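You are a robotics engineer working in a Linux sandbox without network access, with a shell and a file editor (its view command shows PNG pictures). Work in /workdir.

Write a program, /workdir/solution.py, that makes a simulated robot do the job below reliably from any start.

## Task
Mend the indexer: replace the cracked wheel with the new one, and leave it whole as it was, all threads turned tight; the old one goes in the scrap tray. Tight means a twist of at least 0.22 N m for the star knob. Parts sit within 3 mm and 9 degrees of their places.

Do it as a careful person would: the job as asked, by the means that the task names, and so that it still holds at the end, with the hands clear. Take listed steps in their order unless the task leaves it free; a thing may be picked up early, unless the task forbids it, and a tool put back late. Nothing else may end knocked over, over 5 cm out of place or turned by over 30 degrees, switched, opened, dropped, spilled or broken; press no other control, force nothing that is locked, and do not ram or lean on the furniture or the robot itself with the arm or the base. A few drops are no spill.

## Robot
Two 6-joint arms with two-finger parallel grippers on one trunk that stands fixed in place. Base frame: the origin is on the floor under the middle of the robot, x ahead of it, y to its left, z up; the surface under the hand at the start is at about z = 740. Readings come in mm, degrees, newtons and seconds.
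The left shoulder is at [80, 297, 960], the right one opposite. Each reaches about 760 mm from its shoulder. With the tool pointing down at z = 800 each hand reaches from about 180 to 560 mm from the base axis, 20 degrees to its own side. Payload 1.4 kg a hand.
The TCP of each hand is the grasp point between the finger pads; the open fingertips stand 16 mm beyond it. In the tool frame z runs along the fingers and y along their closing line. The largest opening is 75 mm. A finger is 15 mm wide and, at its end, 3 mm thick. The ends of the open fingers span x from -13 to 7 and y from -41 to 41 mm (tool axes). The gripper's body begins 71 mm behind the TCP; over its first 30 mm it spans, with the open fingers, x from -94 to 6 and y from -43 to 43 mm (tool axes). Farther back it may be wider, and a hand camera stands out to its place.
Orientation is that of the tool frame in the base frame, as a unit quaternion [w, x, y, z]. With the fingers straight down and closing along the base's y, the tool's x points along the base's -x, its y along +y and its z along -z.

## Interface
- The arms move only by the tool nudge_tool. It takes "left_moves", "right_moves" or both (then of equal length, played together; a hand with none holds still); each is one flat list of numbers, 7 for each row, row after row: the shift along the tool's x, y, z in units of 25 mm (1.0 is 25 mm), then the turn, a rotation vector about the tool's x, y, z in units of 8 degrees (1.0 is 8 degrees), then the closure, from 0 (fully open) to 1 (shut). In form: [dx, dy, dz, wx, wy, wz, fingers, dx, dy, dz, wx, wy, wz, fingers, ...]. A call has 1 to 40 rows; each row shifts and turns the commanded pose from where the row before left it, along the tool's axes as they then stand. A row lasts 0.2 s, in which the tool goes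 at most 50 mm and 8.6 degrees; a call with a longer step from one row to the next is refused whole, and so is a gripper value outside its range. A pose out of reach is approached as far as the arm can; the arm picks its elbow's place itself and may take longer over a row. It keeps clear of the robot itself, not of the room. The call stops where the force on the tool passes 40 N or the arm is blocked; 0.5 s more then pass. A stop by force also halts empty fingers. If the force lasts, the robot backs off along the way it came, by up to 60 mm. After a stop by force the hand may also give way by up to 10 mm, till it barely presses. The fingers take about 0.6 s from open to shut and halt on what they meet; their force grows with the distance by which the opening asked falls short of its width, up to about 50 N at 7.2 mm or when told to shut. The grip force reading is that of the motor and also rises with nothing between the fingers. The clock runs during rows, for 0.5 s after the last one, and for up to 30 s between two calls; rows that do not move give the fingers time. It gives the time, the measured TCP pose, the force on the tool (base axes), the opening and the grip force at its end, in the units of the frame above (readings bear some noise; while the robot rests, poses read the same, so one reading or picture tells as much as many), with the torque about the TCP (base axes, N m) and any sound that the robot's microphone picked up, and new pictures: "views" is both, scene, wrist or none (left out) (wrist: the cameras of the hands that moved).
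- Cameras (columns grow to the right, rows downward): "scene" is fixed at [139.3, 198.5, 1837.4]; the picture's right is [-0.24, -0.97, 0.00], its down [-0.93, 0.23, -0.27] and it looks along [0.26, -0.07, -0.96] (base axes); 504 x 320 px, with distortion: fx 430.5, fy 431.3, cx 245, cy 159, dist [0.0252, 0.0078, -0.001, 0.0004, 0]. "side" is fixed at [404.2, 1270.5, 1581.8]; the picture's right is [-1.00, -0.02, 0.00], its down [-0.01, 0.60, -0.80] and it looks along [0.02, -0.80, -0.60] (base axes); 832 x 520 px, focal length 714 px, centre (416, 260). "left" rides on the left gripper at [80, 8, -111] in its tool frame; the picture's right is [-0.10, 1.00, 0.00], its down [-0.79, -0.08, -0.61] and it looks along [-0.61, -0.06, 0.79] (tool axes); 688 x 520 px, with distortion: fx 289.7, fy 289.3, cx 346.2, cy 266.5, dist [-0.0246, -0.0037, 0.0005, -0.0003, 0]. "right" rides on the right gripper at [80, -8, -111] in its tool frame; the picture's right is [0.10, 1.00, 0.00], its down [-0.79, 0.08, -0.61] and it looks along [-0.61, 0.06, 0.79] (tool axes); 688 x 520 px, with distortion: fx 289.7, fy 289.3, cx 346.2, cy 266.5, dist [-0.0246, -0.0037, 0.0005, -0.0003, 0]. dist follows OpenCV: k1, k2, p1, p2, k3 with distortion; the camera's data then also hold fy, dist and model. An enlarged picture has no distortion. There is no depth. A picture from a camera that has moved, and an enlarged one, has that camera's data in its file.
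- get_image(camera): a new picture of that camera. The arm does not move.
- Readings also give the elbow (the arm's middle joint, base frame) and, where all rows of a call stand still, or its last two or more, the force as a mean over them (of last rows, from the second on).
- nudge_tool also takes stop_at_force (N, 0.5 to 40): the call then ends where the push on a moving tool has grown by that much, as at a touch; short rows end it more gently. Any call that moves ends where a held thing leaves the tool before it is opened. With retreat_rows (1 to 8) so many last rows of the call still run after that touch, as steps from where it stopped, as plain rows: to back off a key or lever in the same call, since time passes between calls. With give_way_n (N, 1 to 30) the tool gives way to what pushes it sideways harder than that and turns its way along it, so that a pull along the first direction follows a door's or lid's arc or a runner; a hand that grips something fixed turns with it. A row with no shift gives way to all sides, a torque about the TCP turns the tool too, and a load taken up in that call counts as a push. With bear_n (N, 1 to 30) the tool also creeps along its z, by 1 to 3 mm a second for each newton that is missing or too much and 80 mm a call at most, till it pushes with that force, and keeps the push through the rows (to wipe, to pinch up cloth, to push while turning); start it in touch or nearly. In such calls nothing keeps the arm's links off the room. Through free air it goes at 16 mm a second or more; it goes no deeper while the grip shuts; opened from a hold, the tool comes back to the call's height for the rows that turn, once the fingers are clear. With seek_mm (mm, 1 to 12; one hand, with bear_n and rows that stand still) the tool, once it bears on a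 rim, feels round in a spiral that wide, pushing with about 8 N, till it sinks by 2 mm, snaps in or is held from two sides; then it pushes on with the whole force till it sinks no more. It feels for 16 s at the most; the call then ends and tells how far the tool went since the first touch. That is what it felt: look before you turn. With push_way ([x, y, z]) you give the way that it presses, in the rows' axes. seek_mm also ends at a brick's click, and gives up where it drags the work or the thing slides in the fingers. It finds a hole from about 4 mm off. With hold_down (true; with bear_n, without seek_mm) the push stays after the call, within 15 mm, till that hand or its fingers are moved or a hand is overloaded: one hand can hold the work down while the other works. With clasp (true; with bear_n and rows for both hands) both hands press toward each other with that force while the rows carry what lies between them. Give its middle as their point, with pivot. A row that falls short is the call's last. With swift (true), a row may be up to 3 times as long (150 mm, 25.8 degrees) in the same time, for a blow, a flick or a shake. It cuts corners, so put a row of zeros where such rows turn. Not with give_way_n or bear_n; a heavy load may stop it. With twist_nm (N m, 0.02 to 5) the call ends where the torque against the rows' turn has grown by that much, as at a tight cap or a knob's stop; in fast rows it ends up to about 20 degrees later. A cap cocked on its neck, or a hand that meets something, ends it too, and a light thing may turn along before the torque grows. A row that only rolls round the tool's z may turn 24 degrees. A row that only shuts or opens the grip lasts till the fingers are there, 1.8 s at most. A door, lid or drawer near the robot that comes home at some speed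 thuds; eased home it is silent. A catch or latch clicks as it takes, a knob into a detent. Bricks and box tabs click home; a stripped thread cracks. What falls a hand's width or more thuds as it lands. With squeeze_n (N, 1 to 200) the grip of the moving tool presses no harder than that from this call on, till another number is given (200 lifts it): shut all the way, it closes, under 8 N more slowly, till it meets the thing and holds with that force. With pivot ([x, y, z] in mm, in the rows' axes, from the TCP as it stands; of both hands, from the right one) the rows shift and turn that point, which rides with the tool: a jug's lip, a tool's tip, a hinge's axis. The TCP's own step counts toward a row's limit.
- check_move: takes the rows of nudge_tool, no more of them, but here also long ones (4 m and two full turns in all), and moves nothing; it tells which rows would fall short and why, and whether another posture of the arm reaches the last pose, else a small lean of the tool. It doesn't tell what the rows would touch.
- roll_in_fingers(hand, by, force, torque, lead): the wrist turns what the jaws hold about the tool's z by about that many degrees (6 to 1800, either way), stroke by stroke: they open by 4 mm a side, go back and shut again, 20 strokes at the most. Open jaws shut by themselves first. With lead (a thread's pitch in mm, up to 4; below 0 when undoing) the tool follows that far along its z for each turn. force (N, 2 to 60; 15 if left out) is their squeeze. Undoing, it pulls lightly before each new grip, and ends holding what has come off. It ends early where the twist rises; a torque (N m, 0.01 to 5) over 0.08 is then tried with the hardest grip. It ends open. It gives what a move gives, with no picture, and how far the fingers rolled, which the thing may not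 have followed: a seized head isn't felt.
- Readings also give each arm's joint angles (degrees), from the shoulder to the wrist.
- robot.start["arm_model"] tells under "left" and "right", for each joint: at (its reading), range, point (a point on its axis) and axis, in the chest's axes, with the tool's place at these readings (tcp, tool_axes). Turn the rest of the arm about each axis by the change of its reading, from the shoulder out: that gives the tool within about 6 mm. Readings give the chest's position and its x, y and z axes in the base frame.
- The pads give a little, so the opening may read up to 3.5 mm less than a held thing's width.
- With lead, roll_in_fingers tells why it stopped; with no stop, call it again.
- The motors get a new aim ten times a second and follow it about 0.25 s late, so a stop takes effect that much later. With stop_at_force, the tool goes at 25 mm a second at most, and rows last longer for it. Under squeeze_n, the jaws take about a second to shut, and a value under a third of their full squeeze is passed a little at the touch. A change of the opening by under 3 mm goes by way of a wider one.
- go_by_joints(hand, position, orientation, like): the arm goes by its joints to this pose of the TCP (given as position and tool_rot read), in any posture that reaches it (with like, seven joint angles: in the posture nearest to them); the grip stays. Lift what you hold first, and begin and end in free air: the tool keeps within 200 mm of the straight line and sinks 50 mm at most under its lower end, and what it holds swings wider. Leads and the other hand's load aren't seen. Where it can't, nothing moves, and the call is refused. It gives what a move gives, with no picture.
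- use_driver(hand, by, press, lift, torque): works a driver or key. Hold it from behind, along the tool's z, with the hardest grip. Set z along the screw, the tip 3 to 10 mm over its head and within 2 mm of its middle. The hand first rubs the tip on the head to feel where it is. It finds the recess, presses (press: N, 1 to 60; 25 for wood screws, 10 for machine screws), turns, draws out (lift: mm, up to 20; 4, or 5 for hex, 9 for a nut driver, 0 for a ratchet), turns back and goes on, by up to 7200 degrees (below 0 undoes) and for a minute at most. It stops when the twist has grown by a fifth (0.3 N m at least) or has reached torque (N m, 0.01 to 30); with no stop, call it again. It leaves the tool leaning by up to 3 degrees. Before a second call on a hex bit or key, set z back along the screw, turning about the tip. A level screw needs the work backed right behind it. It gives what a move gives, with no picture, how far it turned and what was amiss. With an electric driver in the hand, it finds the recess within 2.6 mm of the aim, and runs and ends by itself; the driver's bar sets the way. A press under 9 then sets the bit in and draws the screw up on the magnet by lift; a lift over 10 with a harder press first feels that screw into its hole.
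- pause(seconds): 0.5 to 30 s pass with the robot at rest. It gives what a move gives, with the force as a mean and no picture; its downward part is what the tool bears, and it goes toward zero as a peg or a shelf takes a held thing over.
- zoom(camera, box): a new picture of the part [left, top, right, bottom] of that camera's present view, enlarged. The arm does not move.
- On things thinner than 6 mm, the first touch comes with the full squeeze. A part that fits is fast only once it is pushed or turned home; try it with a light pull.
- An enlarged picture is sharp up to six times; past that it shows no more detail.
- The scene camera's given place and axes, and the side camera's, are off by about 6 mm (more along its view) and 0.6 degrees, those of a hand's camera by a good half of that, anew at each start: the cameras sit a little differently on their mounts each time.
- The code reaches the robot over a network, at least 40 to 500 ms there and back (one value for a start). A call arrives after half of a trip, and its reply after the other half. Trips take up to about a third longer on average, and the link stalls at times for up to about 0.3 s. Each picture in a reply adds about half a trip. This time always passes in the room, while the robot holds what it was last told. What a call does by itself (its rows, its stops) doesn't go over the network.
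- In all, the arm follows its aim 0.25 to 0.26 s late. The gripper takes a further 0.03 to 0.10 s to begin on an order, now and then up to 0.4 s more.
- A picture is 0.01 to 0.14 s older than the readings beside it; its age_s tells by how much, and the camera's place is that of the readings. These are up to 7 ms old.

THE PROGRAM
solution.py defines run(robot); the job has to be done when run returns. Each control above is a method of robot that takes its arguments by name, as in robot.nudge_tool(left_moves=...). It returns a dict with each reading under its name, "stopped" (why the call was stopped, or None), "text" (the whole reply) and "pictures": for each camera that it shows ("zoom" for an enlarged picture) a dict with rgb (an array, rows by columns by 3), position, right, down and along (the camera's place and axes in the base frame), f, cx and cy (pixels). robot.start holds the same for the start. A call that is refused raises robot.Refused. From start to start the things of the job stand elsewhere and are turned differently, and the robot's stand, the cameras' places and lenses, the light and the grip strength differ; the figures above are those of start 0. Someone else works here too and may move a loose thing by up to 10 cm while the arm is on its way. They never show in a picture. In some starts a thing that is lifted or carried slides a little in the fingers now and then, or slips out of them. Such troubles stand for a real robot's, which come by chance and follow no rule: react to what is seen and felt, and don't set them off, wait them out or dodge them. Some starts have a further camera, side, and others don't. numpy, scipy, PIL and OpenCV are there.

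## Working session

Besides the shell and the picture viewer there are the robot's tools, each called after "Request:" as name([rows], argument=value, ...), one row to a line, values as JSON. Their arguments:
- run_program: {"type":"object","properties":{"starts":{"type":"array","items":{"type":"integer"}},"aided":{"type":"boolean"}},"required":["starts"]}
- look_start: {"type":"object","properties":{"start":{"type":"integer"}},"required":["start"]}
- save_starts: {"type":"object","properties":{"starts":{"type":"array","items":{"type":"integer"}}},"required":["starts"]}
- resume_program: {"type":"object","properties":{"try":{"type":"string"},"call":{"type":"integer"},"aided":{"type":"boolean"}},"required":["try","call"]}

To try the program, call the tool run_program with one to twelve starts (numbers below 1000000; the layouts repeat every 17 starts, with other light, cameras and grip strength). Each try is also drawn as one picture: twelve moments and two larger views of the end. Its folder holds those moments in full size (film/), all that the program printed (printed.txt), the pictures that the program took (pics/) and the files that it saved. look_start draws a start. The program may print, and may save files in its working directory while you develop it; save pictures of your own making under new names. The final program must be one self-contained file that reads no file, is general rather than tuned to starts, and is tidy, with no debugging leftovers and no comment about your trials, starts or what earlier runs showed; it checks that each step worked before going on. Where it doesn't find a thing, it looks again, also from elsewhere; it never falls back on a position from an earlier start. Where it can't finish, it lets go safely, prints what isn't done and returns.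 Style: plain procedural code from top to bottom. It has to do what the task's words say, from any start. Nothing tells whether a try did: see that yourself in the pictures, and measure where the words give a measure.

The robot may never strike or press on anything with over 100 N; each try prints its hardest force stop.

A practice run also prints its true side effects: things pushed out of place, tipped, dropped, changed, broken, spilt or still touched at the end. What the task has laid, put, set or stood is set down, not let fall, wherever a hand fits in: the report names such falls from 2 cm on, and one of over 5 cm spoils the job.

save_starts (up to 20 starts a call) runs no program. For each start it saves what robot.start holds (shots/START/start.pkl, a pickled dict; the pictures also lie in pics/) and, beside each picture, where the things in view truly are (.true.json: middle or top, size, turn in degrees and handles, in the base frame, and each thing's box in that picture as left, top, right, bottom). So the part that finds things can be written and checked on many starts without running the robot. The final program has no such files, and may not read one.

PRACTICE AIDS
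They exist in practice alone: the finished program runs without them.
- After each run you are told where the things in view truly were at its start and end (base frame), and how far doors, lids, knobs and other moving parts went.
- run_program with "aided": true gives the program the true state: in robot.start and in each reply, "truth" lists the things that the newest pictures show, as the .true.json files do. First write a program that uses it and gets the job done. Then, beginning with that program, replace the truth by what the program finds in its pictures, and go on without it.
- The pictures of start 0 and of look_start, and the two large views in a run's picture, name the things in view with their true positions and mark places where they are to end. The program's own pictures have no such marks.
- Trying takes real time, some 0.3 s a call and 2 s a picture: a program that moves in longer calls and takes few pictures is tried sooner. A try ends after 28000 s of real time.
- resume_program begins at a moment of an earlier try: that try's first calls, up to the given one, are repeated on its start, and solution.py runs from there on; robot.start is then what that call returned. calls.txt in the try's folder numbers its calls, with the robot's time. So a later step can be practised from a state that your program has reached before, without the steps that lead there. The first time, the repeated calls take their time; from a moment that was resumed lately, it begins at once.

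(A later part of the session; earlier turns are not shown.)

```bash
cd /workdir && cat src/e_find.py src/f_bench.py
```

```text
# ---------------------------------------------------------------- finding things

# Tints relative to the table's, and how much they vary.
PURPLE = (0.22, 0.42, -0.15), (0.13, 0.18, 0.6)
RED = (1.15, -0.17, -0.55), (0.4, 0.2, 0.6)
ORANGE = (0.95, -0.85, -0.2), (0.35, 0.4, 0.7)
GREEN = (-0.45, -0.5, -0.3), (0.22, 0.2, 0.6)
BRASS = (0.38, -0.6, -0.1), (0.17, 0.25, 0.6)
TAN = (0.22, -0.32, 0.2), (0.13, 0.14, 0.5)
WHITE = (0.13, -0.12, 0.42), (0.12, 0.1, 0.22)
GREY = (0.14, -0.06, -0.05), (0.08, 0.09, 0.4)
BLACK = (0.16, -0.07, -1.0), (0.16, 0.16, 0.45)

CELL = 4.0
CELLS = np.stack(np.meshgrid(np.arange(100, 860, CELL), np.arange(-560, 900, CELL)), -1)


def top_view(hand, picture, places, height):
    """Pixels of places on a level plane, and which of them the picture shows from near by."""
    points = carry(inv(camera_pose(hand)), np.insert(places, 2, height, axis=-1))
    pixels = project(picture, points)
    shown = (points[..., 2] > 0.45 * norm(points, axis=-1)) & (norm(points, axis=-1) < 620)
    shown &= (pixels > 1).all(-1) & (pixels < np.array(picture["rgb"].shape[1::-1]) - 2).all(-1)
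    return pixels, shown & (sample(picture["covered"], pixels) == 0)


def table_tint(hand, picture):
    """Tint of the bare table: a hand's first picture fixes the hue, each picture the brightness."""
    pixels, shown = top_view(hand, picture, CELLS, TABLE)
    tints = sample(picture["tints"], pixels)[shown]
    if hand.hue is None:
        dull = tints[norm(tints[:, :2], axis=1) < 0.35]
        hand.hue = np.median(dull[dull[:, 1] - dull[:, 0] >= np.median(dull[:, 1] - dull[:, 0]), :2], 0)
        for _ in range(3):
            hand.hue = np.median(dull[norm(dull[:, :2] - hand.hue, axis=1) < 0.08, :2], 0)
    bare = norm(tints[:, :2] - hand.hue, axis=1) < 0.06
    return np.r_[hand.hue, np.median(tints[bare if bare.any() else ~bare, 2])]


def likeness(hand, picture, colour):
    usual, spread = colour
    return np.exp(-0.5 * (((picture["tints"] - table_tint(hand, picture) - usual) / spread) ** 2).sum(2)).astype("f")


def sightings(hand, picture, thing, level, near, span):
    """The likeliest upright poses, with scores, of a thing standing on a level within span of a place."""
    shape = thing.shape
    cell = max(shape.radius / 22, 1.0)
    steps = np.arange(-span - shape.radius, span + shape.radius, cell)
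    places = np.stack(np.meshgrid(steps, steps), -1) + near
    pixels, shown = top_view(hand, picture, places, level + shape.solids[0].top)
    shown = shown.astype(np.float32)
    coloured = sample(likeness(hand, picture, thing.colour), pixels) * shown
    xx, xy, yy = np.moveaxis(edge_tensor(sample(picture["tones"], pixels), 2.0), -1, 0)
    fade = cv2.erode(shown, np.ones((5, 5))) / (xx + yy + 5 * np.sqrt(xx + yy) + 1e-3)
    middle = int(shape.radius * 1.3 / cell)
    best, best_yaw = np.zeros(shown.shape), np.zeros(shown.shape)
    for yaw in np.arange(0, max(shape.period, 1), 6.0):
        turn = upright(0, 0, 0, yaw)[:2, :2].T / cell
        outline, hole = (line @ turn + middle for line in (shape.solids[0].outline, shape.hole))
        inside, along, across = np.zeros((3, 2 * middle + 1, 2 * middle + 1), np.float32)
        cv2.fillPoly(inside, [np.round(outline).astype(np.int32)], 1)
        around = cv2.dilate(inside, np.ones((9, 9))) - inside
        if thing.colour is not RED:
            cv2.fillPoly(inside, [np.round(hole).astype(np.int32)], 0)
        rim = edges_of(outline, 0)
        columns, rows = np.round(rim[:, :2]).astype(int).T
        along[rows, columns], across[rows, columns] = rim[:, 4] ** 2 - rim[:, 3] ** 2, -2 * rim[:, 3] * rim[:, 4]
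        edged = cv2.filter2D((xx - yy) * fade, -1, along) + cv2.filter2D(2 * xy * fade, -1, across)
        filled, spilt = (cv2.filter2D(coloured, -1, area) / np.maximum(cv2.filter2D(shown, -1, area), 0.6 * area.sum())
                         for area in (inside, around))
        score = np.sqrt(np.maximum(filled, 0)) * (filled - spilt + edged / len(rim))
        best, best_yaw = np.maximum(best, score), np.where(score > best, yaw, best_yaw)
    found = []
    for _ in range(3):
        peak = np.unravel_index(np.argmax(best), best.shape)
        found.append((best[peak], upright(*places[peak], level, best_yaw[peak])))
        best[norm(places - places[peak], axis=-1) < shape.radius] = 0
    return found


# ---------------------------------------------------------------- what is on the bench

STUD_TOP = 133.0
CLEAR = TABLE + 174.0  # at this height of the TCP, fingers and load pass over the stud
STEADY = np.array([0.3, 0.3, 0.4, 0.2, 0.2, 1.0])
SEATED = np.array([1.0, 1.0, 3.0, 1.0, 1.0, 4.0])
LOOSE = np.array([8.0, 8.0, 4.0, 0.3, 0.3, 6.0])
ASKEW = np.array([8.0, 8.0, 15.0, 10.0, 10.0, 8.0])
GRIPPED = np.array([2.0, 2.0, 2.0, 2.5, 2.5, 3.0])


def make_thing(name, shape, colour=None, seat=0.0, width=0.0, grip=0.0, flats=15.0):
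    """seat: its height on the shaft; it is gripped across width, the TCP at height grip, every flats degrees."""
    return Record(name=name, shape=shape, colour=colour, seat=seat, width=width, grip=grip, flats=flats,
                  pose=None, held=False, spread=np.zeros(6), match=0.0, seen=0)


def make_bench(robot):
    cracked = make_thing("cracked wheel", WHEEL, TAN, 50, 34, 22.5)
    new = make_thing("new wheel", WHEEL, WHITE, 50, 34, 22.5)
    kept = [make_thing("spacer", SPACER, GREY, 69, 29, 16), make_thing("pocket wheel", WHEEL, PURPLE, 81, 34, 22.5),
            make_thing("timing cam", CAM, GREEN, 100, 48, 15, 90), make_thing("washer", WASHER, BRASS, 110, 32, 15),
            make_thing("star knob", KNOB, BLACK, 118, 38, 19, 60)]
    return Record(left=make_hand(robot, "left"), right=make_hand(robot, "right"),
                  base=make_thing("indexer", BASE), tray=make_thing("scrap tray", TRAY, RED),
                  cracked=cracked, new=new, kept=kept, knob=kept[-1], stack=[cracked, *kept],
                  bare=np.zeros(CELLS.shape[:2], bool), pale=np.zeros(CELLS.shape[:2], bool), off_board=None)


def placed(hand, thing):
    return tool_pose(hand) @ thing.pose if thing.held else thing.pose


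def off_shaft(bench, pose):
    return norm(pose[:2, 3] - bench.base.pose[:2, 3])


def indexer(bench, without=None):
    """The base and the parts that are seated on it; the knob is left out, as its turn is not fixed."""
    seated = [part for part in bench.stack if part is not without and part is not bench.knob]
    for part in seated:
        part.pose, part.spread = raised(bench.base.pose, part.seat), STEADY
    return [bench.base, *seated]


def lying_about(bench):
    things = [bench.tray, bench.cracked, bench.new, *bench.kept]
    return [thing for thing in things
            if thing.pose is not None and not thing.held and all(thing is not part for part in bench.stack)]


def chart(bench, hand, picture):
    """Note from a picture where the table is bare, and where a big pale board, the leaflet, stands."""
    pixels, shown = top_view(hand, picture, CELLS, TABLE)
    hidden = np.zeros(shown.shape, np.uint8)
    for thing in indexer(bench) + ([hand.load] if hand.load else []):
        back = inv(placed(hand, thing))
        points, eye = carry(back, np.insert(CELLS[shown], 2, TABLE, axis=1)), (back @ camera_pose(hand))[:3, 3]
        for solid in thing.shape.solids:
            hidden[shown] |= hidden_by(solid, points, eye)
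    shown &= cv2.dilate(hidden, np.ones((7, 7))) == 0
    tints = (sample(picture["tints"], pixels) - table_tint(hand, picture))[shown]
    bench.bare[shown] = (norm(tints[:, :2], axis=1) < 0.085) & (tints[:, 2] < 0.35)
    bench.pale[shown] = ~bench.bare[shown] & (norm(tints[:, :2], axis=1) < 0.4) & (tints[:, 2] > -0.1)
    board = cv2.morphologyEx(bench.pale.astype(np.uint8), cv2.MORPH_CLOSE, np.ones((5, 5)))
    board = cv2.morphologyEx(board, cv2.MORPH_OPEN, np.ones((15, 15)))
    board[CELLS[..., 0] < bench.base.pose[0, 3] + 100] = 0
    bench.off_board = CELL * (cv2.distanceTransform(1 - board, cv2.DIST_L2, 3).clip(0, 99)
                              - cv2.distanceTransform(board, cv2.DIST_L2, 3))


def look(bench, hand, thing, spread):
    """Fit a thing, with the indexer if it is near, to new pictures, and return the thing's pose in the room."""
    pose, shape = placed(hand, thing), thing.shape
    others = indexer(bench, thing) if off_shaft(bench, pose) < 50 else []
    things, reach = [thing, *others], max(shape.radius + 14, 32)
    pictures = [enlarge(hand, carry(pose, grid([-reach, reach], [-reach, reach], [0, shape.height]))), photograph(hand)]
    thing.spread = spread * [1, 1, 1, 1, 1, shape.period > 0]
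    if others:
        realign(hand, pictures[1], things, 9, 1.5)
    first = thing.pose
    fit(hand, pictures, things)
    if thing.match < 0.75:
        before = thing.pose, thing.match, thing.seen
        thing.pose = first
        if thing.held:
            scan(hand, pictures[0], things, grid(spaced(8, 2), [0], spaced(10, 2), [0], spaced(25, 5), [0]), 2.5)
        else:
            yaws = spaced(shape.period / 2, 6)
            slack = np.minimum(1.2 * spread, 10)
            scan(hand, pictures[0], things, grid(*[spaced(s, 2) for s in slack[:2]], [0], [0], [0], yaws), 2.5)
        fit(hand, pictures, things, (4, 3, 2, 1.2, 0.8))
        if thing.match < before[1]:
            thing.pose, thing.match, thing.seen = before
    if others and bench.base.match < 0.45:
        raise Trouble("the indexer is not seen where it should be")
    return placed(hand, thing)


def recognised(thing):
    return thing.match > 0.55 and thing.seen > 30


def lookout(hand, bearing, radius=310.0):
    return pointing_down((*hand.points[0, :2] + radius * heading(bearing), TABLE + 225), bearing)


def over(hand, tool):
    return within_reach(hand, raised(tool, max(CLEAR - tool[2, 3], 0)))


def rise(hand):
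    """Go straight up until fingers and load clear everything."""
    for _ in range(3):
        tool = tool_pose(hand)
        if tool[2, 3] > CLEAR - 7:
            return
        low = tool[2, 3] < CLEAR - 50
        way = [within_reach(hand, raised(tool, 30))] if low else []
        move(hand, *way, over(hand, tool), step=10 if hand.load else 20)
    if tool_pose(hand)[2, 3] < CLEAR - 12:
        raise Trouble(f"the {hand.name} hand does not come up")


def go_over(hand, tool):
    rise(hand)
    travel(hand, over(hand, tool))


def stand_by(hand):
    go_over(hand, lookout(hand, 20 * np.sign(hand.points[0, 1]), 270))


def lock_on(bench, hand, picture):
    """Calibrate a hand on the indexer from a rough start."""
    things = indexer(bench)
    before = hand.calibration.copy(), hand.doubt
    realign(hand, picture, things, 39, 3, (-5, -2.5, 0, 2.5, 5))
    fit(hand, [picture], things, (8, 6, 4, 3, 2, 1.2))
    if bench.base.match > 0.6 and bench.base.seen > 40:
        return True
    hand.calibration, hand.doubt = before
    return False


def sight_indexer(bench, hand):
    """Look for the pocket wheel, and round it for the orange sensor, which tells how the indexer is turned."""
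    picture, wheel = photograph(hand), bench.kept[1]
    orange = likeness(hand, picture, ORANGE)
    for score, pose in sightings(hand, picture, wheel, TABLE + wheel.seat, tool_pose(hand)[:2, 3], 330):
        turned = [raised(pose, -wheel.seat) @ upright(0, 0, 0, 90 * k) for k in range(4)]
        patches = [carry(base, grid(spaced(18, 2), 66 + spaced(14, 2), [110]))[None, :, :2] for base in turned]
        shares = [sample(orange, top_view(hand, picture, patch, TABLE + 110)[0]).mean() for patch in patches]
        if score > 0.25 and max(shares) > 0.08:
            bench.base.pose, bench.base.spread = turned[np.argmax(shares)], np.array([15, 15, 0, 0, 0, 5.0])
            if lock_on(bench, hand, picture):
                return True
    return False


def find_indexer(bench):
    hand = bench.left
    views = [lookout(hand, bearing, radius) for radius in (310, 380, 240) for bearing in (-35, -10, -58, 15, -80, 40)]
    for view in views:
        go_over(hand, view)
        if not hand.calibrated:
            hand.calibrated = calibrate_camera(hand)
        if hand.calibrated and sight_indexer(bench, hand):
            break
    else:
        raise Trouble("the indexer was not found")
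    place = bench.base.pose[:3, 3]
    for turn, spread in ((-45, [6, 6, 0, 0, 0, 2.0]), (45, [0.0] * 6)):
        go_over(hand, pointing_down(place + [0, 0, 195], bearing_of(hand, place) + turn))
        bench.base.spread = np.array(spread)
        if not lock_on(bench, hand, photograph(hand)):
            raise Trouble("the indexer was not recognised from near by")


def survey(bench):
    """Chart the table, and note roughly where the new wheel and the scrap tray are."""
    hand, best = bench.left, {}
    for bearing in (-60, -32, -4, 24, 52):
        go_over(hand, lookout(hand, bearing))
        picture = photograph(hand)
        chart(bench, hand, picture)
        for thing in (bench.new, bench.tray):
            score, pose = sightings(hand, picture, thing, TABLE, tool_pose(hand)[:2, 3], 330)[0]
            if score > best.get(thing.name, 0.45 if thing is bench.new else 0.15):
                best[thing.name], thing.pose = score, pose


def wake(bench, hand):
    """Calibrate the second hand when it is first needed."""
    bearing = bearing_of(hand, bench.base.pose[:2, 3])
    for turn in (0, -18, 18, -36, 36):
        if not hand.calibrated:
            go_over(hand, lookout(hand, bearing + turn, 370))
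            set_gap(hand, FULL_GAP)
            hand.calibrated = calibrate_camera(hand) and lock_on(bench, hand, photograph(hand))
    if not hand.calibrated:
        raise Trouble(f"the {hand.name} hand could not be calibrated")


def sight(bench, hand, thing):
    """Look for a thing in what the hand's camera shows, on the table and on each level of the indexer."""
    picture, last = photograph(hand), thing.pose
    found = sightings(hand, picture, thing, TABLE + 2, tool_pose(hand)[:2, 3], 300)
    if thing is not bench.tray and off_shaft(bench, tool_pose(hand)) < 250:
        top = indexer(bench, thing)[-1]
        for level in {13.0, 44.0, top.seat + top.shape.height if top.seat else 50.0, 108.0}:
            found += sightings(hand, picture, thing, TABLE + level, bench.base.pose[:2, 3], 100)
    for score, pose in sorted(found, key=lambda sighting: -sighting[0])[:4]:
        for spread in (LOOSE, ASKEW) if score > 0.35 else ():
            before = hand.calibration.copy(), hand.doubt
            thing.pose = pose
            look(bench, hand, thing, spread)
            if recognised(thing) and abs(thing.pose[2, 3] - pose[2, 3]) < 25:
                return True
            hand.calibration, hand.doubt = before
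    thing.pose = last
    return False


def find(bench, hand, thing):
    """Find a thing that is not where it was: from where the hand is, from over its last place, then all round."""
    views = [lookout(hand, bearing * np.sign(hand.points[0, 1]), radius)
             for radius, bearings in ((320, range(-75, 76, 25)), (210, range(75, -76, -30)), (400, range(-60, 76, 25)))
             for bearing in bearings]
    if thing.pose is not None:
        place = thing.pose[:2, 3]
        views[:0] = [pointing_down((*place, CLEAR + 25), bearing_of(hand, place) + turn) for turn in (0, 75, -75)]
    for view in [None, *views]:
        if view is not None:
            go_over(hand, view)
        if sight(bench, hand, thing):
            return
    raise Trouble(f"the {thing.name} was not found")
```

```bash
cd /workdir && cat src/g_handle.py src/h_job.py; cat dev/hooks.py dev/mk.sh dev/off.py
```

```text
# ---------------------------------------------------------------- planning grips

LEANS = (0, 8, 16, 24)
SQUEEZE = 35.0
OPENING = 18.0  # the open fingers are this much wider than the part


def hand_points(gap):
    """Points on the outside of the fingers, the gripper's body and the camera, in the tool's frame."""
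    points = [grid(np.linspace(-95, 10, 11), spaced(66, 11), [-58]), grid(np.linspace(20, 105, 9), spaced(27, 9), [-88])]
    for z in np.linspace(13, -50, 9):
        back, thick = np.interp(-z, [-13, 14, 62], [-4, -33, -85]), np.interp(-z, [-13, 14, 62], [3.5, 8.5, 29])
        points.append(grid(np.linspace(back, 7, 7), np.outer([-1, 1], [gap / 2, gap / 2 + thick]).ravel(), [z]))
    return np.vstack(points)


def clearance(bench, part, tool):
    """Least distance from the opened hand to what stands round the part that it grips."""
    points = carry(tool, hand_points(part.width + OPENING))
    cells = ((points[None, :, :2] - CELLS[0, 0]) / CELL)
    least = max((sample(bench.off_board, cells)[0] + 0.5 * (points[:, 2] - TABLE)).min(), 4)
    obstacles = [(bench.base.pose, solid) for solid in BASE.solids[:5]]
    if off_shaft(bench, tool) > 12:
        things = [thing for thing in lying_about(bench) + indexer(bench, part) if thing is not part]
        obstacles = [(thing.pose, solid) for thing in things for solid in thing.shape.solids
                     if not (thing is bench.tray and norm(thing.pose[:2, 3] - tool[:2, 3]) < 60)]
    for pose, solid in obstacles:
        own = carry(inv(pose), points)
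        own = own[(own[:, 2] < solid.top + 20) & (norm(own[:, :2] - solid.outline.mean(0), axis=1) < 150)]
        for x, y, z in own:
            beside = -cv2.pointPolygonTest(solid.outline.astype(np.float32), (x, y), True)
            least = min(least, max(beside, 3 * (z - solid.top) + 3))
    return least


def strain(bench, hand, part, tool):
    """How awkward it is to hold a part with this tool pose; infinite if it cannot be done."""
    lift = CLEAR - tool[2, 3] if off_shaft(bench, tool) < 12 else 40
    room = room_at(hand, tool)
    if room > 2.5:
        room = min(room, room_at(hand, raised(tool, lift)) + 1)
    gap = clearance(bench, part, tool) if room > 2.5 else 0
    return np.inf if gap < 3 else max(10 - room, 0) + 0.6 * max(20 - gap, 0)


def best_placing(bench, hand, part, in_tool, goals):
    """Of several (cost, pose) for a held part, the best, with the strain added to its cost."""
    best = np.inf, None
    for cost, goal in sorted(goals, key=lambda option: option[0]):
        if cost < best[0]:
            cost += strain(bench, hand, part, goal @ inv(in_tool))
            best = (cost, goal) if cost < best[0] else best
    return best


def any_turn(hand, place, in_tool):
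    """Upright poses at a place; those cost least for which the wrist stays near its middle."""
    goals = [upright(*place, yaw) for yaw in range(0, 360, 15)]
    return [(abs(wrap(facing(goal @ inv(in_tool)) - bearing_of(hand, place))) / 40, goal) for goal in goals]


def seatings(bench, hand, part, in_tool):
    """The poses in which a part can sit on the shaft; its former one costs least."""
    seat = raised(bench.base.pose, part.seat)
    if part.shape.period != 90:
        return any_turn(hand, seat[:3, 3], in_tool)
    return [(5 * (k > 0 and part is not bench.new), seat @ upright(0, 0, 0, 90 * k)) for k in range(4)]


def grip_pose(part, yaw, lean):
    pose = part.pose if tilt_of(part.pose) > 4 else levelled(part.pose)
    return pose @ pointing_down((0, 0, part.grip + lean / 16), yaw, lean)


def plan_grip(bench, hand, part, goals=None):
    """The best (yaw, lean) for gripping a part and taking it on to one of goals(in_tool), or None."""
    best, least = None, np.inf
    for lean in LEANS:
        tools = {yaw: grip_pose(part, yaw, lean) for yaw in np.arange(0, 360, part.flats)}
        for yaw, tool in tools.items():
            cost = 0.8 * lean + abs(wrap(facing(tool) - facing(tool_pose(hand)))) / 50
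            if cost < least:
                cost += strain(bench, hand, part, tool)
            if cost < least and goals:
                in_tool = inv(tool) @ part.pose
                cost += best_placing(bench, hand, part, in_tool, goals(in_tool))[0]
            if cost < least:
                best, least = (yaw, lean), cost
    return best


def free_spot(bench, hand, part, cost):
    """A pose on the bare table for the held part, where the map of costs is low."""
    bare = bench.bare.copy()
    for thing in [bench.base, *lying_about(bench)]:
        own = carry(inv(thing.pose), np.insert(CELLS, 2, TABLE, axis=-1))[..., :2]
        outline = thing.shape.solids[0].outline
        bare &= (abs(own) > abs(outline).max(0) + 4).any(-1) | (norm(own, axis=-1) > thing.shape.radius + 4)
    room = cv2.distanceTransform(bare.astype(np.uint8), cv2.DIST_L2, 5) * CELL - part.shape.radius
    cost = np.where(room > 16, cost + 3 * np.maximum(45 - room, 0), np.inf)
    cost += 2 * np.maximum(abs(norm(CELLS - hand.points[0, :2], axis=-1) - 340) - 90, 0)
    best = np.inf, None
    for _ in range(25):
        index = np.unravel_index(np.argmin(cost), cost.shape)
        if cost[index] >= best[0]:
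            break
        awkward, goal = best_placing(bench, hand, part, part.pose, any_turn(hand, (*CELLS[index], TABLE), part.pose))
        best = min(best, (cost[index] + 10 * awkward, goal), key=lambda option: option[0])
        cost[norm(CELLS - CELLS[index], axis=-1) < 22] = np.inf
    if best[1] is None:
        raise Trouble(f"there is no room on the table for the {part.name}")
    return best[1]


# ---------------------------------------------------------------- picking and placing

def grasp(hand, part):
    set_gap(hand, 0, squeeze_n=SQUEEZE)
    if not -6 < hand.gap - part.width < 5:
        set_gap(hand, part.width + OPENING)
        raise Trouble(f"the fingers missed the {part.name}")
    hand.load, part.pose, part.held = part, inv(tool_pose(hand)) @ part.pose, True


def let_go(hand):
    send(hand, [hand.joints])
    set_gap(hand, disown(hand).width + OPENING)


def pick(bench, hand, part, goals=None):
    """Go to a part, find it again if it has moved, grip it and lift it clear."""
    if part.pose is None or tilt_of(part.pose) > 40:
        find(bench, hand, part)
    for _ in range(4):
        grip = plan_grip(bench, hand, part, goals) or plan_grip(bench, hand, part)
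        if grip is None:
            raise Trouble(f"the {hand.name} hand cannot get at the {part.name}")
        planned = grip_pose(part, *grip)
        on_shaft = off_shaft(bench, part.pose) < 6
        go_over(hand, planned)
        set_gap(hand, part.width + OPENING)
        move(hand, raised(planned, min(40, max(CLEAR - planned[2, 3], 25))), step=20)
        look(bench, hand, part, SEATED if on_shaft else LOOSE)
        if not recognised(part):
            find(bench, hand, part)
        miss = difference(grip_pose(part, *grip), planned)
        if norm(miss[:3]) < 15 and norm(miss[3:]) < 10 and norm(difference(planned, tool_pose(hand))[:2]) < 10:
            break
    else:
        raise Trouble(f"the {part.name} does not stay in one place")
    move(hand, raised(grip_pose(part, *grip), 20), step=12)
    move(hand, raised(grip_pose(part, *grip), 5), step=6)
    look(bench, hand, part, SEATED)
    if not recognised(part):
        raise Trouble(f"the {part.name} is no longer between the fingers")
    settle(hand, grip_pose(part, *grip), 1.2, 1.0, 4)
    grasp(hand, part)
    lift(bench, hand, part)


def lift(bench, hand, part):
    bench.stack = [other for other in bench.stack if other is not part]
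    rise(hand)
    check_load(bench, hand)


def check_load(bench, hand):
    pose = look(bench, hand, hand.load, GRIPPED)
    if not recognised(hand.load):
        raise Trouble(f"the {hand.load.name} is not seen well in the hand")
    return pose


def set_down(bench, hand, goal):
    """Lower the load until it bears on what is under it, let go, and see where it stands."""
    part = hand.load
    move(hand, raised(goal, 20) @ inv(part.pose), step=20)
    look(bench, hand, part, GRIPPED)
    move(hand, raised(goal, 2) @ inv(part.pose), step=6, free=False)
    for depth in range(2, 22, 4):
        height = tool_pose(hand)[2, 3]
        move(hand, raised(goal, -depth) @ inv(part.pose), step=5, free=False)
        if height - tool_pose(hand)[2, 3] < 1.8:
            break
    let_go(hand)
    part.pose = upright(*part.pose[:2, 3], goal[2, 3], yaw_of(part.pose))
    move(hand, within_reach(hand, raised(tool_pose(hand), 35)), step=12)
    look(bench, hand, part, LOOSE)
    if not recognised(part):
        find(bench, hand, part)


def park(bench, hand, cost=None):
    """Set the load down on bare table: near the indexer, but leaving free what both hands reach."""
    part = hand.load
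    if cost is None:
        cost = np.maximum(norm(CELLS - bench.base.pose[:2, 3], axis=-1), 170)
        cost += np.clip(600 - norm(CELLS - bench.right.points[0, :2], axis=-1), 0, 40) * 4
    goal = free_spot(bench, hand, part, cost)
    for _ in range(4):
        go_over(hand, goal @ inv(part.pose))
        chart(bench, hand, photograph(hand))
        if bench.bare[norm(CELLS - goal[:2, 3], axis=-1) < part.shape.radius + 10].mean() > 0.97:
            return set_down(bench, hand, goal)
        goal = free_spot(bench, hand, part, cost)
    raise Trouble(f"no bare place was found for the {part.name}")


def line_up(bench, hand, goal):
    """Bring the load to goal in free air, by eye."""
    for attempt in range(8):
        miss = difference(goal, check_load(bench, hand))
        slack = 1 + attempt / 8
        if norm(miss[:2]) < 0.7 * slack and abs(miss[2]) < 2.5 and norm(miss[3:]) < 1.1 * slack:
            return
        settle(hand, goal @ inv(hand.load.pose), 0.5, 1.5, 3)
    raise Trouble(f"the {hand.load.name} could not be lined up with the shaft")


def slide_down(bench, hand, goal, slack, wiggles):
    """Push the load down the shaft to goal, with a wiggle if it sticks."""
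    part = hand.load
    for attempt in range(wiggles + 1):
        if attempt:
            stuck = raised(goal, placed(hand, part)[2, 3] - goal[2, 3] - 4)
            turns = [(*heading(way) * 1.5 * attempt, 0, *heading(2 * way) * attempt, 2.5 * attempt * heading(3 * way)[1])
                     for way in range(0, 360, 30)]
            move(hand, *[displaced(stuck, np.array(turn)) @ inv(part.pose) for turn in turns], step=2, turn=3, free=False)
        move(hand, raised(goal, -3) @ inv(part.pose), step=5, free=False, stop_at_force=16)
        if check_load(bench, hand)[2, 3] - goal[2, 3] < slack:
            return
    raise Trouble(f"the {part.name} sticks on the shaft")


def thread_on(bench, hand, rest):
    """Take the load over the stud and down the shaft until its underside is at the height rest."""
    part = hand.load
    goal = best_placing(bench, hand, part, part.pose, seatings(bench, hand, part, part.pose))[1]
    if goal is None:
        raise Trouble(f"the {part.name} is held so that it cannot be put on")
    foot = raised(goal, -part.seat)
    go_over(hand, raised(foot, STUD_TOP + 16) @ inv(part.pose))
    line_up(bench, hand, raised(foot, STUD_TOP + 5))
    slide_down(bench, hand, raised(foot, max(rest, 127)), 2.5, 1)
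    if rest < 101:
        slide_down(bench, hand, raised(foot, 102), 2.5, 3)
    if rest < 120:
        slide_down(bench, hand, raised(foot, rest), 1.3, 3)


def is_seated(bench, part):
    miss = difference(raised(bench.base.pose, part.seat), part.pose)
    turned = abs(wrap(yaw_of(part.pose) - yaw_of(bench.base.pose), 90)) if part.shape.period == 90 else 0
    return recognised(part) and norm(miss[:2]) < 2.5 and abs(miss[2]) < 1.5 and tilt_of(part.pose) < 4 and turned < 6


# ---------------------------------------------------------------- the knob

PITCH = 1.25
THREAD = 8.0  # the knob rests on the start of the thread this far over its seat


def knob_height(bench, hand):
    return placed(hand, bench.knob)[2, 3] - TABLE - bench.knob.seat


def roll_range(bench, hand, lean):
    """The widest run of directions that the tool can face on the knob, up to its top."""
    place = bench.base.pose[:3, 3] + [0, 0, bench.knob.seat + bench.knob.grip + THREAD + 8]
    runs, run = [(0, 0)], []
    for yaw in bearing_of(hand, place) + spaced(112, 8):
        run = [*run, yaw] if room_at(hand, pointing_down(place, yaw, lean)) > 2.5 else []
        runs += [(run[0], run[-1])] if run else []
    return max(runs, key=lambda ends: ends[1] - ends[0])


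def on_axis(bench, height, yaw):
    return upright(*bench.base.pose[:2, 3], TABLE + bench.knob.seat + height, yaw)


def regrip_knob(bench, hand, way):
    """Swing the open hand back, grip the knob across its hollows, and return how far the wrist can then turn."""
    knob = bench.knob
    lean = next((lean for lean in LEANS if np.ptp(roll_range(bench, hand, lean)) > 170), LEANS[-1])
    start, end = roll_range(bench, hand, lean)[::way]
    for attempt in range(3):
        knob.pose = on_axis(bench, knob_height(bench, hand), yaw_of(knob.pose))
        yaw = start + way * (way * (yaw_of(knob.pose) - start + 4 * way) % 60 - 4)
        tool = grip_pose(knob, yaw - yaw_of(knob.pose), lean)
        if attempt and norm(difference(tool, tool_pose(hand))) < 3:
            break
        if off_shaft(bench, tool_pose(hand)) > 8 or tool_pose(hand)[2, 3] > tool[2, 3] + 10:
            go_over(hand, tool)
            set_gap(hand, knob.width + OPENING + 2)
            move(hand, raised(tool, 27), step=12)
            look(bench, hand, knob, SEATED * [1, 1, 1, 1, 1, 4])
            move(hand, grip_pose(knob, yaw - yaw_of(knob.pose), lean), step=8)
        else:
            swing = (facing(tool_pose(hand)) - (start + end) / 2 + 180) % 360 - 180 + (start + end) / 2 - yaw
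            move(hand, *[tool @ pointing_roll(tool, swing * share) for share in (0.75, 0.5, 0.25, 0)], turn=20)
        look(bench, hand, knob, SEATED * [1, 1, 1, 1, 1, 2])
        if not recognised(knob):
            raise Trouble("the knob is not seen between the fingers")
    grasp(hand, knob)
    return end - yaw
# ======== development hooks
import pickle, time as _time
from PIL import Image as _Image
np.set_printoptions(precision=2,suppress=True,linewidth=220)
_LOG=[]; _fit=fit; _N=[0]
def _overlay(hand,picture,things):
    im=picture['rgb'].copy(); poses=in_camera(hand,things)
    for k in range(len(things)):
        e=visible_edges(picture,things,poses,k)
        if len(e)<4: continue
        uv,n=pixels_and_normals(picture,poses[k],e); d,g=nearest_edge(picture,uv,n,3)
        for q,a,b in zip(uv,d,g): cv2.circle(im,tuple(int(t) for t in np.round(q*8)),8,(0,255,0) if abs(a)<1.2 and b>2.5 else (255,0,0),-1,cv2.LINE_AA,3)
    cs,_=cv2.findContours(picture['covered'],cv2.RETR_LIST,cv2.CHAIN_APPROX_SIMPLE); cv2.drawContours(im,cs,-1,(255,255,0),1)
    return im
def fit(hand,pictures,things,*a,**k):
    pre=[t.pose for t in things]; cal0=hand.calibration.copy(); d0=hand.doubt; T0=tool_pose(hand)
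    _fit(hand,pictures,things,*a,**k); _N[0]+=1
    print(f'fit{_N[0]} t={hand.reply["time_s"]}',hand.name,'dT',difference(tool_pose(hand),T0),' '.join(f'{getattr(t,"name","fingers")[:5]}:{t.match:.2f}/{t.seen}' for t in things if t.seen or t.held))
    _Image.fromarray(np.hstack([cv2.resize(_overlay(hand,p,things),(688,520)) for p in pictures])).save(f'fit{_N[0]:03d}.jpg',quality=88)
    pickle.dump(dict(hand={k:v for k,v in vars(hand).items() if k not in('robot','reply','load')},cal0=cal0,doubt0=d0,reading={k:v for k,v in hand.reply.items() if k!='pictures'},
        pictures=[{**{k:v for k,v in p.items() if k not in('tones','covered','rgb','tints')},'png':cv2.imencode('.png',p['rgb'])[1]} for p in pictures],
        things=[dict(name=getattr(t,'name','fingers'),pre=p,pose=t.pose,held=t.held,spread=t.spread,match=t.match) for t,p in zip(things,pre)]),open(f'fit{_N[0]:03d}.pkl','wb'))
def p6(T): return np.r_[T[:3,3],yaw_of(T),tilt_of(T)]
def truth(r): return {t['name']:t for t in r['truth'] if 'centre' in t}
def tpose(t): return upright(t['centre'][0],t['centre'][1],t['foot_top_z'][0],t['yaw'])
def show(tag,hand,goal=None):
    r=hand.reply;h=hand.name
    print(tag,r['time_s'],tool_pose(hand)[:3,3],'' if goal is None else difference(tool_pose(hand),goal),'F',r[h+'_ft_force'],r[h+'_ft_torque'],'gap',hand.gap,r[h+'_grip_force'],r['stopped'] or '')
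def extra(r): return [l for l in r['text'].split('\n') if not l.startswith(('left_','right_','chest','time_s','left joints','right joints'))]
class Counted:
    def __init__(s,robot,n=0): s._r=robot; s.n=n; s.start=robot.start; s.Refused=robot.Refused
    def __getattr__(s,k):
        f=getattr(s._r,k)
        def g(**kw):
            r=f(**kw); s.n+=1; return r
        return g
def save_state(robot,tag,**st):
    hs=[v for v in st.values() if hasattr(v,'robot')]+[h for v in st.values() if isinstance(v,(list,tuple)) for h in v if hasattr(h,'robot')]
    for h in hs: h.robot=None
    pickle.dump((robot.n,robot.start,st),open(f'state_{tag}.pkl','wb')); print('STATE',tag,'call',robot.n)
    for h in hs: h.robot=robot
def load_state(robot,path):
    n,start,st=pickle.load(open(path,'rb')); R=Counted(robot,n); R.start=start
    for v in st.values():
        for h in (v if isinstance(v,(list,tuple)) else [v]):
            if hasattr(h,'robot'): h.robot=R
    return R,st
def snap(tag,hand,picture,**more):
    pickle.dump(dict(hand={k:v for k,v in vars(hand).items() if k not in('robot','reply','load')},reading={k:v for k,v in hand.reply.items() if k!='pictures'},things=[],
        pictures=[{**{k:v for k,v in picture.items() if k not in('tones','covered','rgb','tints')},'png':cv2.imencode('.png',picture['rgb'])[1]}],**more),open(f'{tag}.pkl','wb'))
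#!/bin/bash
cd /workdir; cat src/[a-z]_*.py dev/hooks.py "$@" > solution.py; python3 -m py_compile solution.py
# offline helpers
import sys,glob,pickle,io
exec(''.join(open(f).read() for f in sorted(glob.glob('/workdir/src/[a-z]_*.py'))))
np.set_printoptions(precision=2,suppress=True,linewidth=220)
from PIL import Image
def load_fit(path,before=False):
    d=pickle.load(open(path,'rb')); hand=Record(**{'hue':None,**d['hand']}); hand.reply=d['reading']
    if before: hand.calibration=d['cal0']; hand.doubt=d['doubt0']
    pics=[prepared(hand,{**p,'rgb':cv2.imdecode(p['png'],1)}) for p in d['pictures']]
    return hand,pics,d['things']
def overlay(hand,picture,things,scale=1):
    im=cv2.resize(picture['rgb'],None,fx=scale,fy=scale,interpolation=cv2.INTER_CUBIC); poses=in_camera(hand,things)
    for k in range(len(things)):
        e=visible_edges(picture,things,poses,k)
        if len(e)<4: continue
        uv,n=pixels_and_normals(picture,poses[k],e); d,g=nearest_edge(picture,uv,n,3)
        for q,a,b in zip(uv,d,g): cv2.circle(im,tuple(int(t) for t in np.round(((q+.5)*scale-.5)*8)),8,(0,255,0) if abs(a)<1.2 and b>2.5 else (255,0,0),-1,cv2.LINE_AA,3)
    return im
def mont(ims,cols,path='/tmp/m.jpg'):
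    h=max(i.shape[0] for i in ims); w=max(i.shape[1] for i in ims); W=np.zeros((h*((len(ims)+cols-1)//cols),w*cols,3),np.uint8)
    for i,im in enumerate(ims): W[(i//cols)*h:][:im.shape[0],(i%cols)*w:][:,:im.shape[1]]=im
    Image.fromarray(W).save(path,quality=90)
def p6(T): return np.r_[T[:3,3],yaw_of(T),tilt_of(T)]
def load_snap(path):
    d=pickle.load(open(path,'rb')); hand,pics,_=load_fit(path); return hand,pics[0],d.get('truth')
def tpose(t): return upright(t['centre'][0],t['centre'][1],t['foot_top_z'][0],t['yaw'])
```

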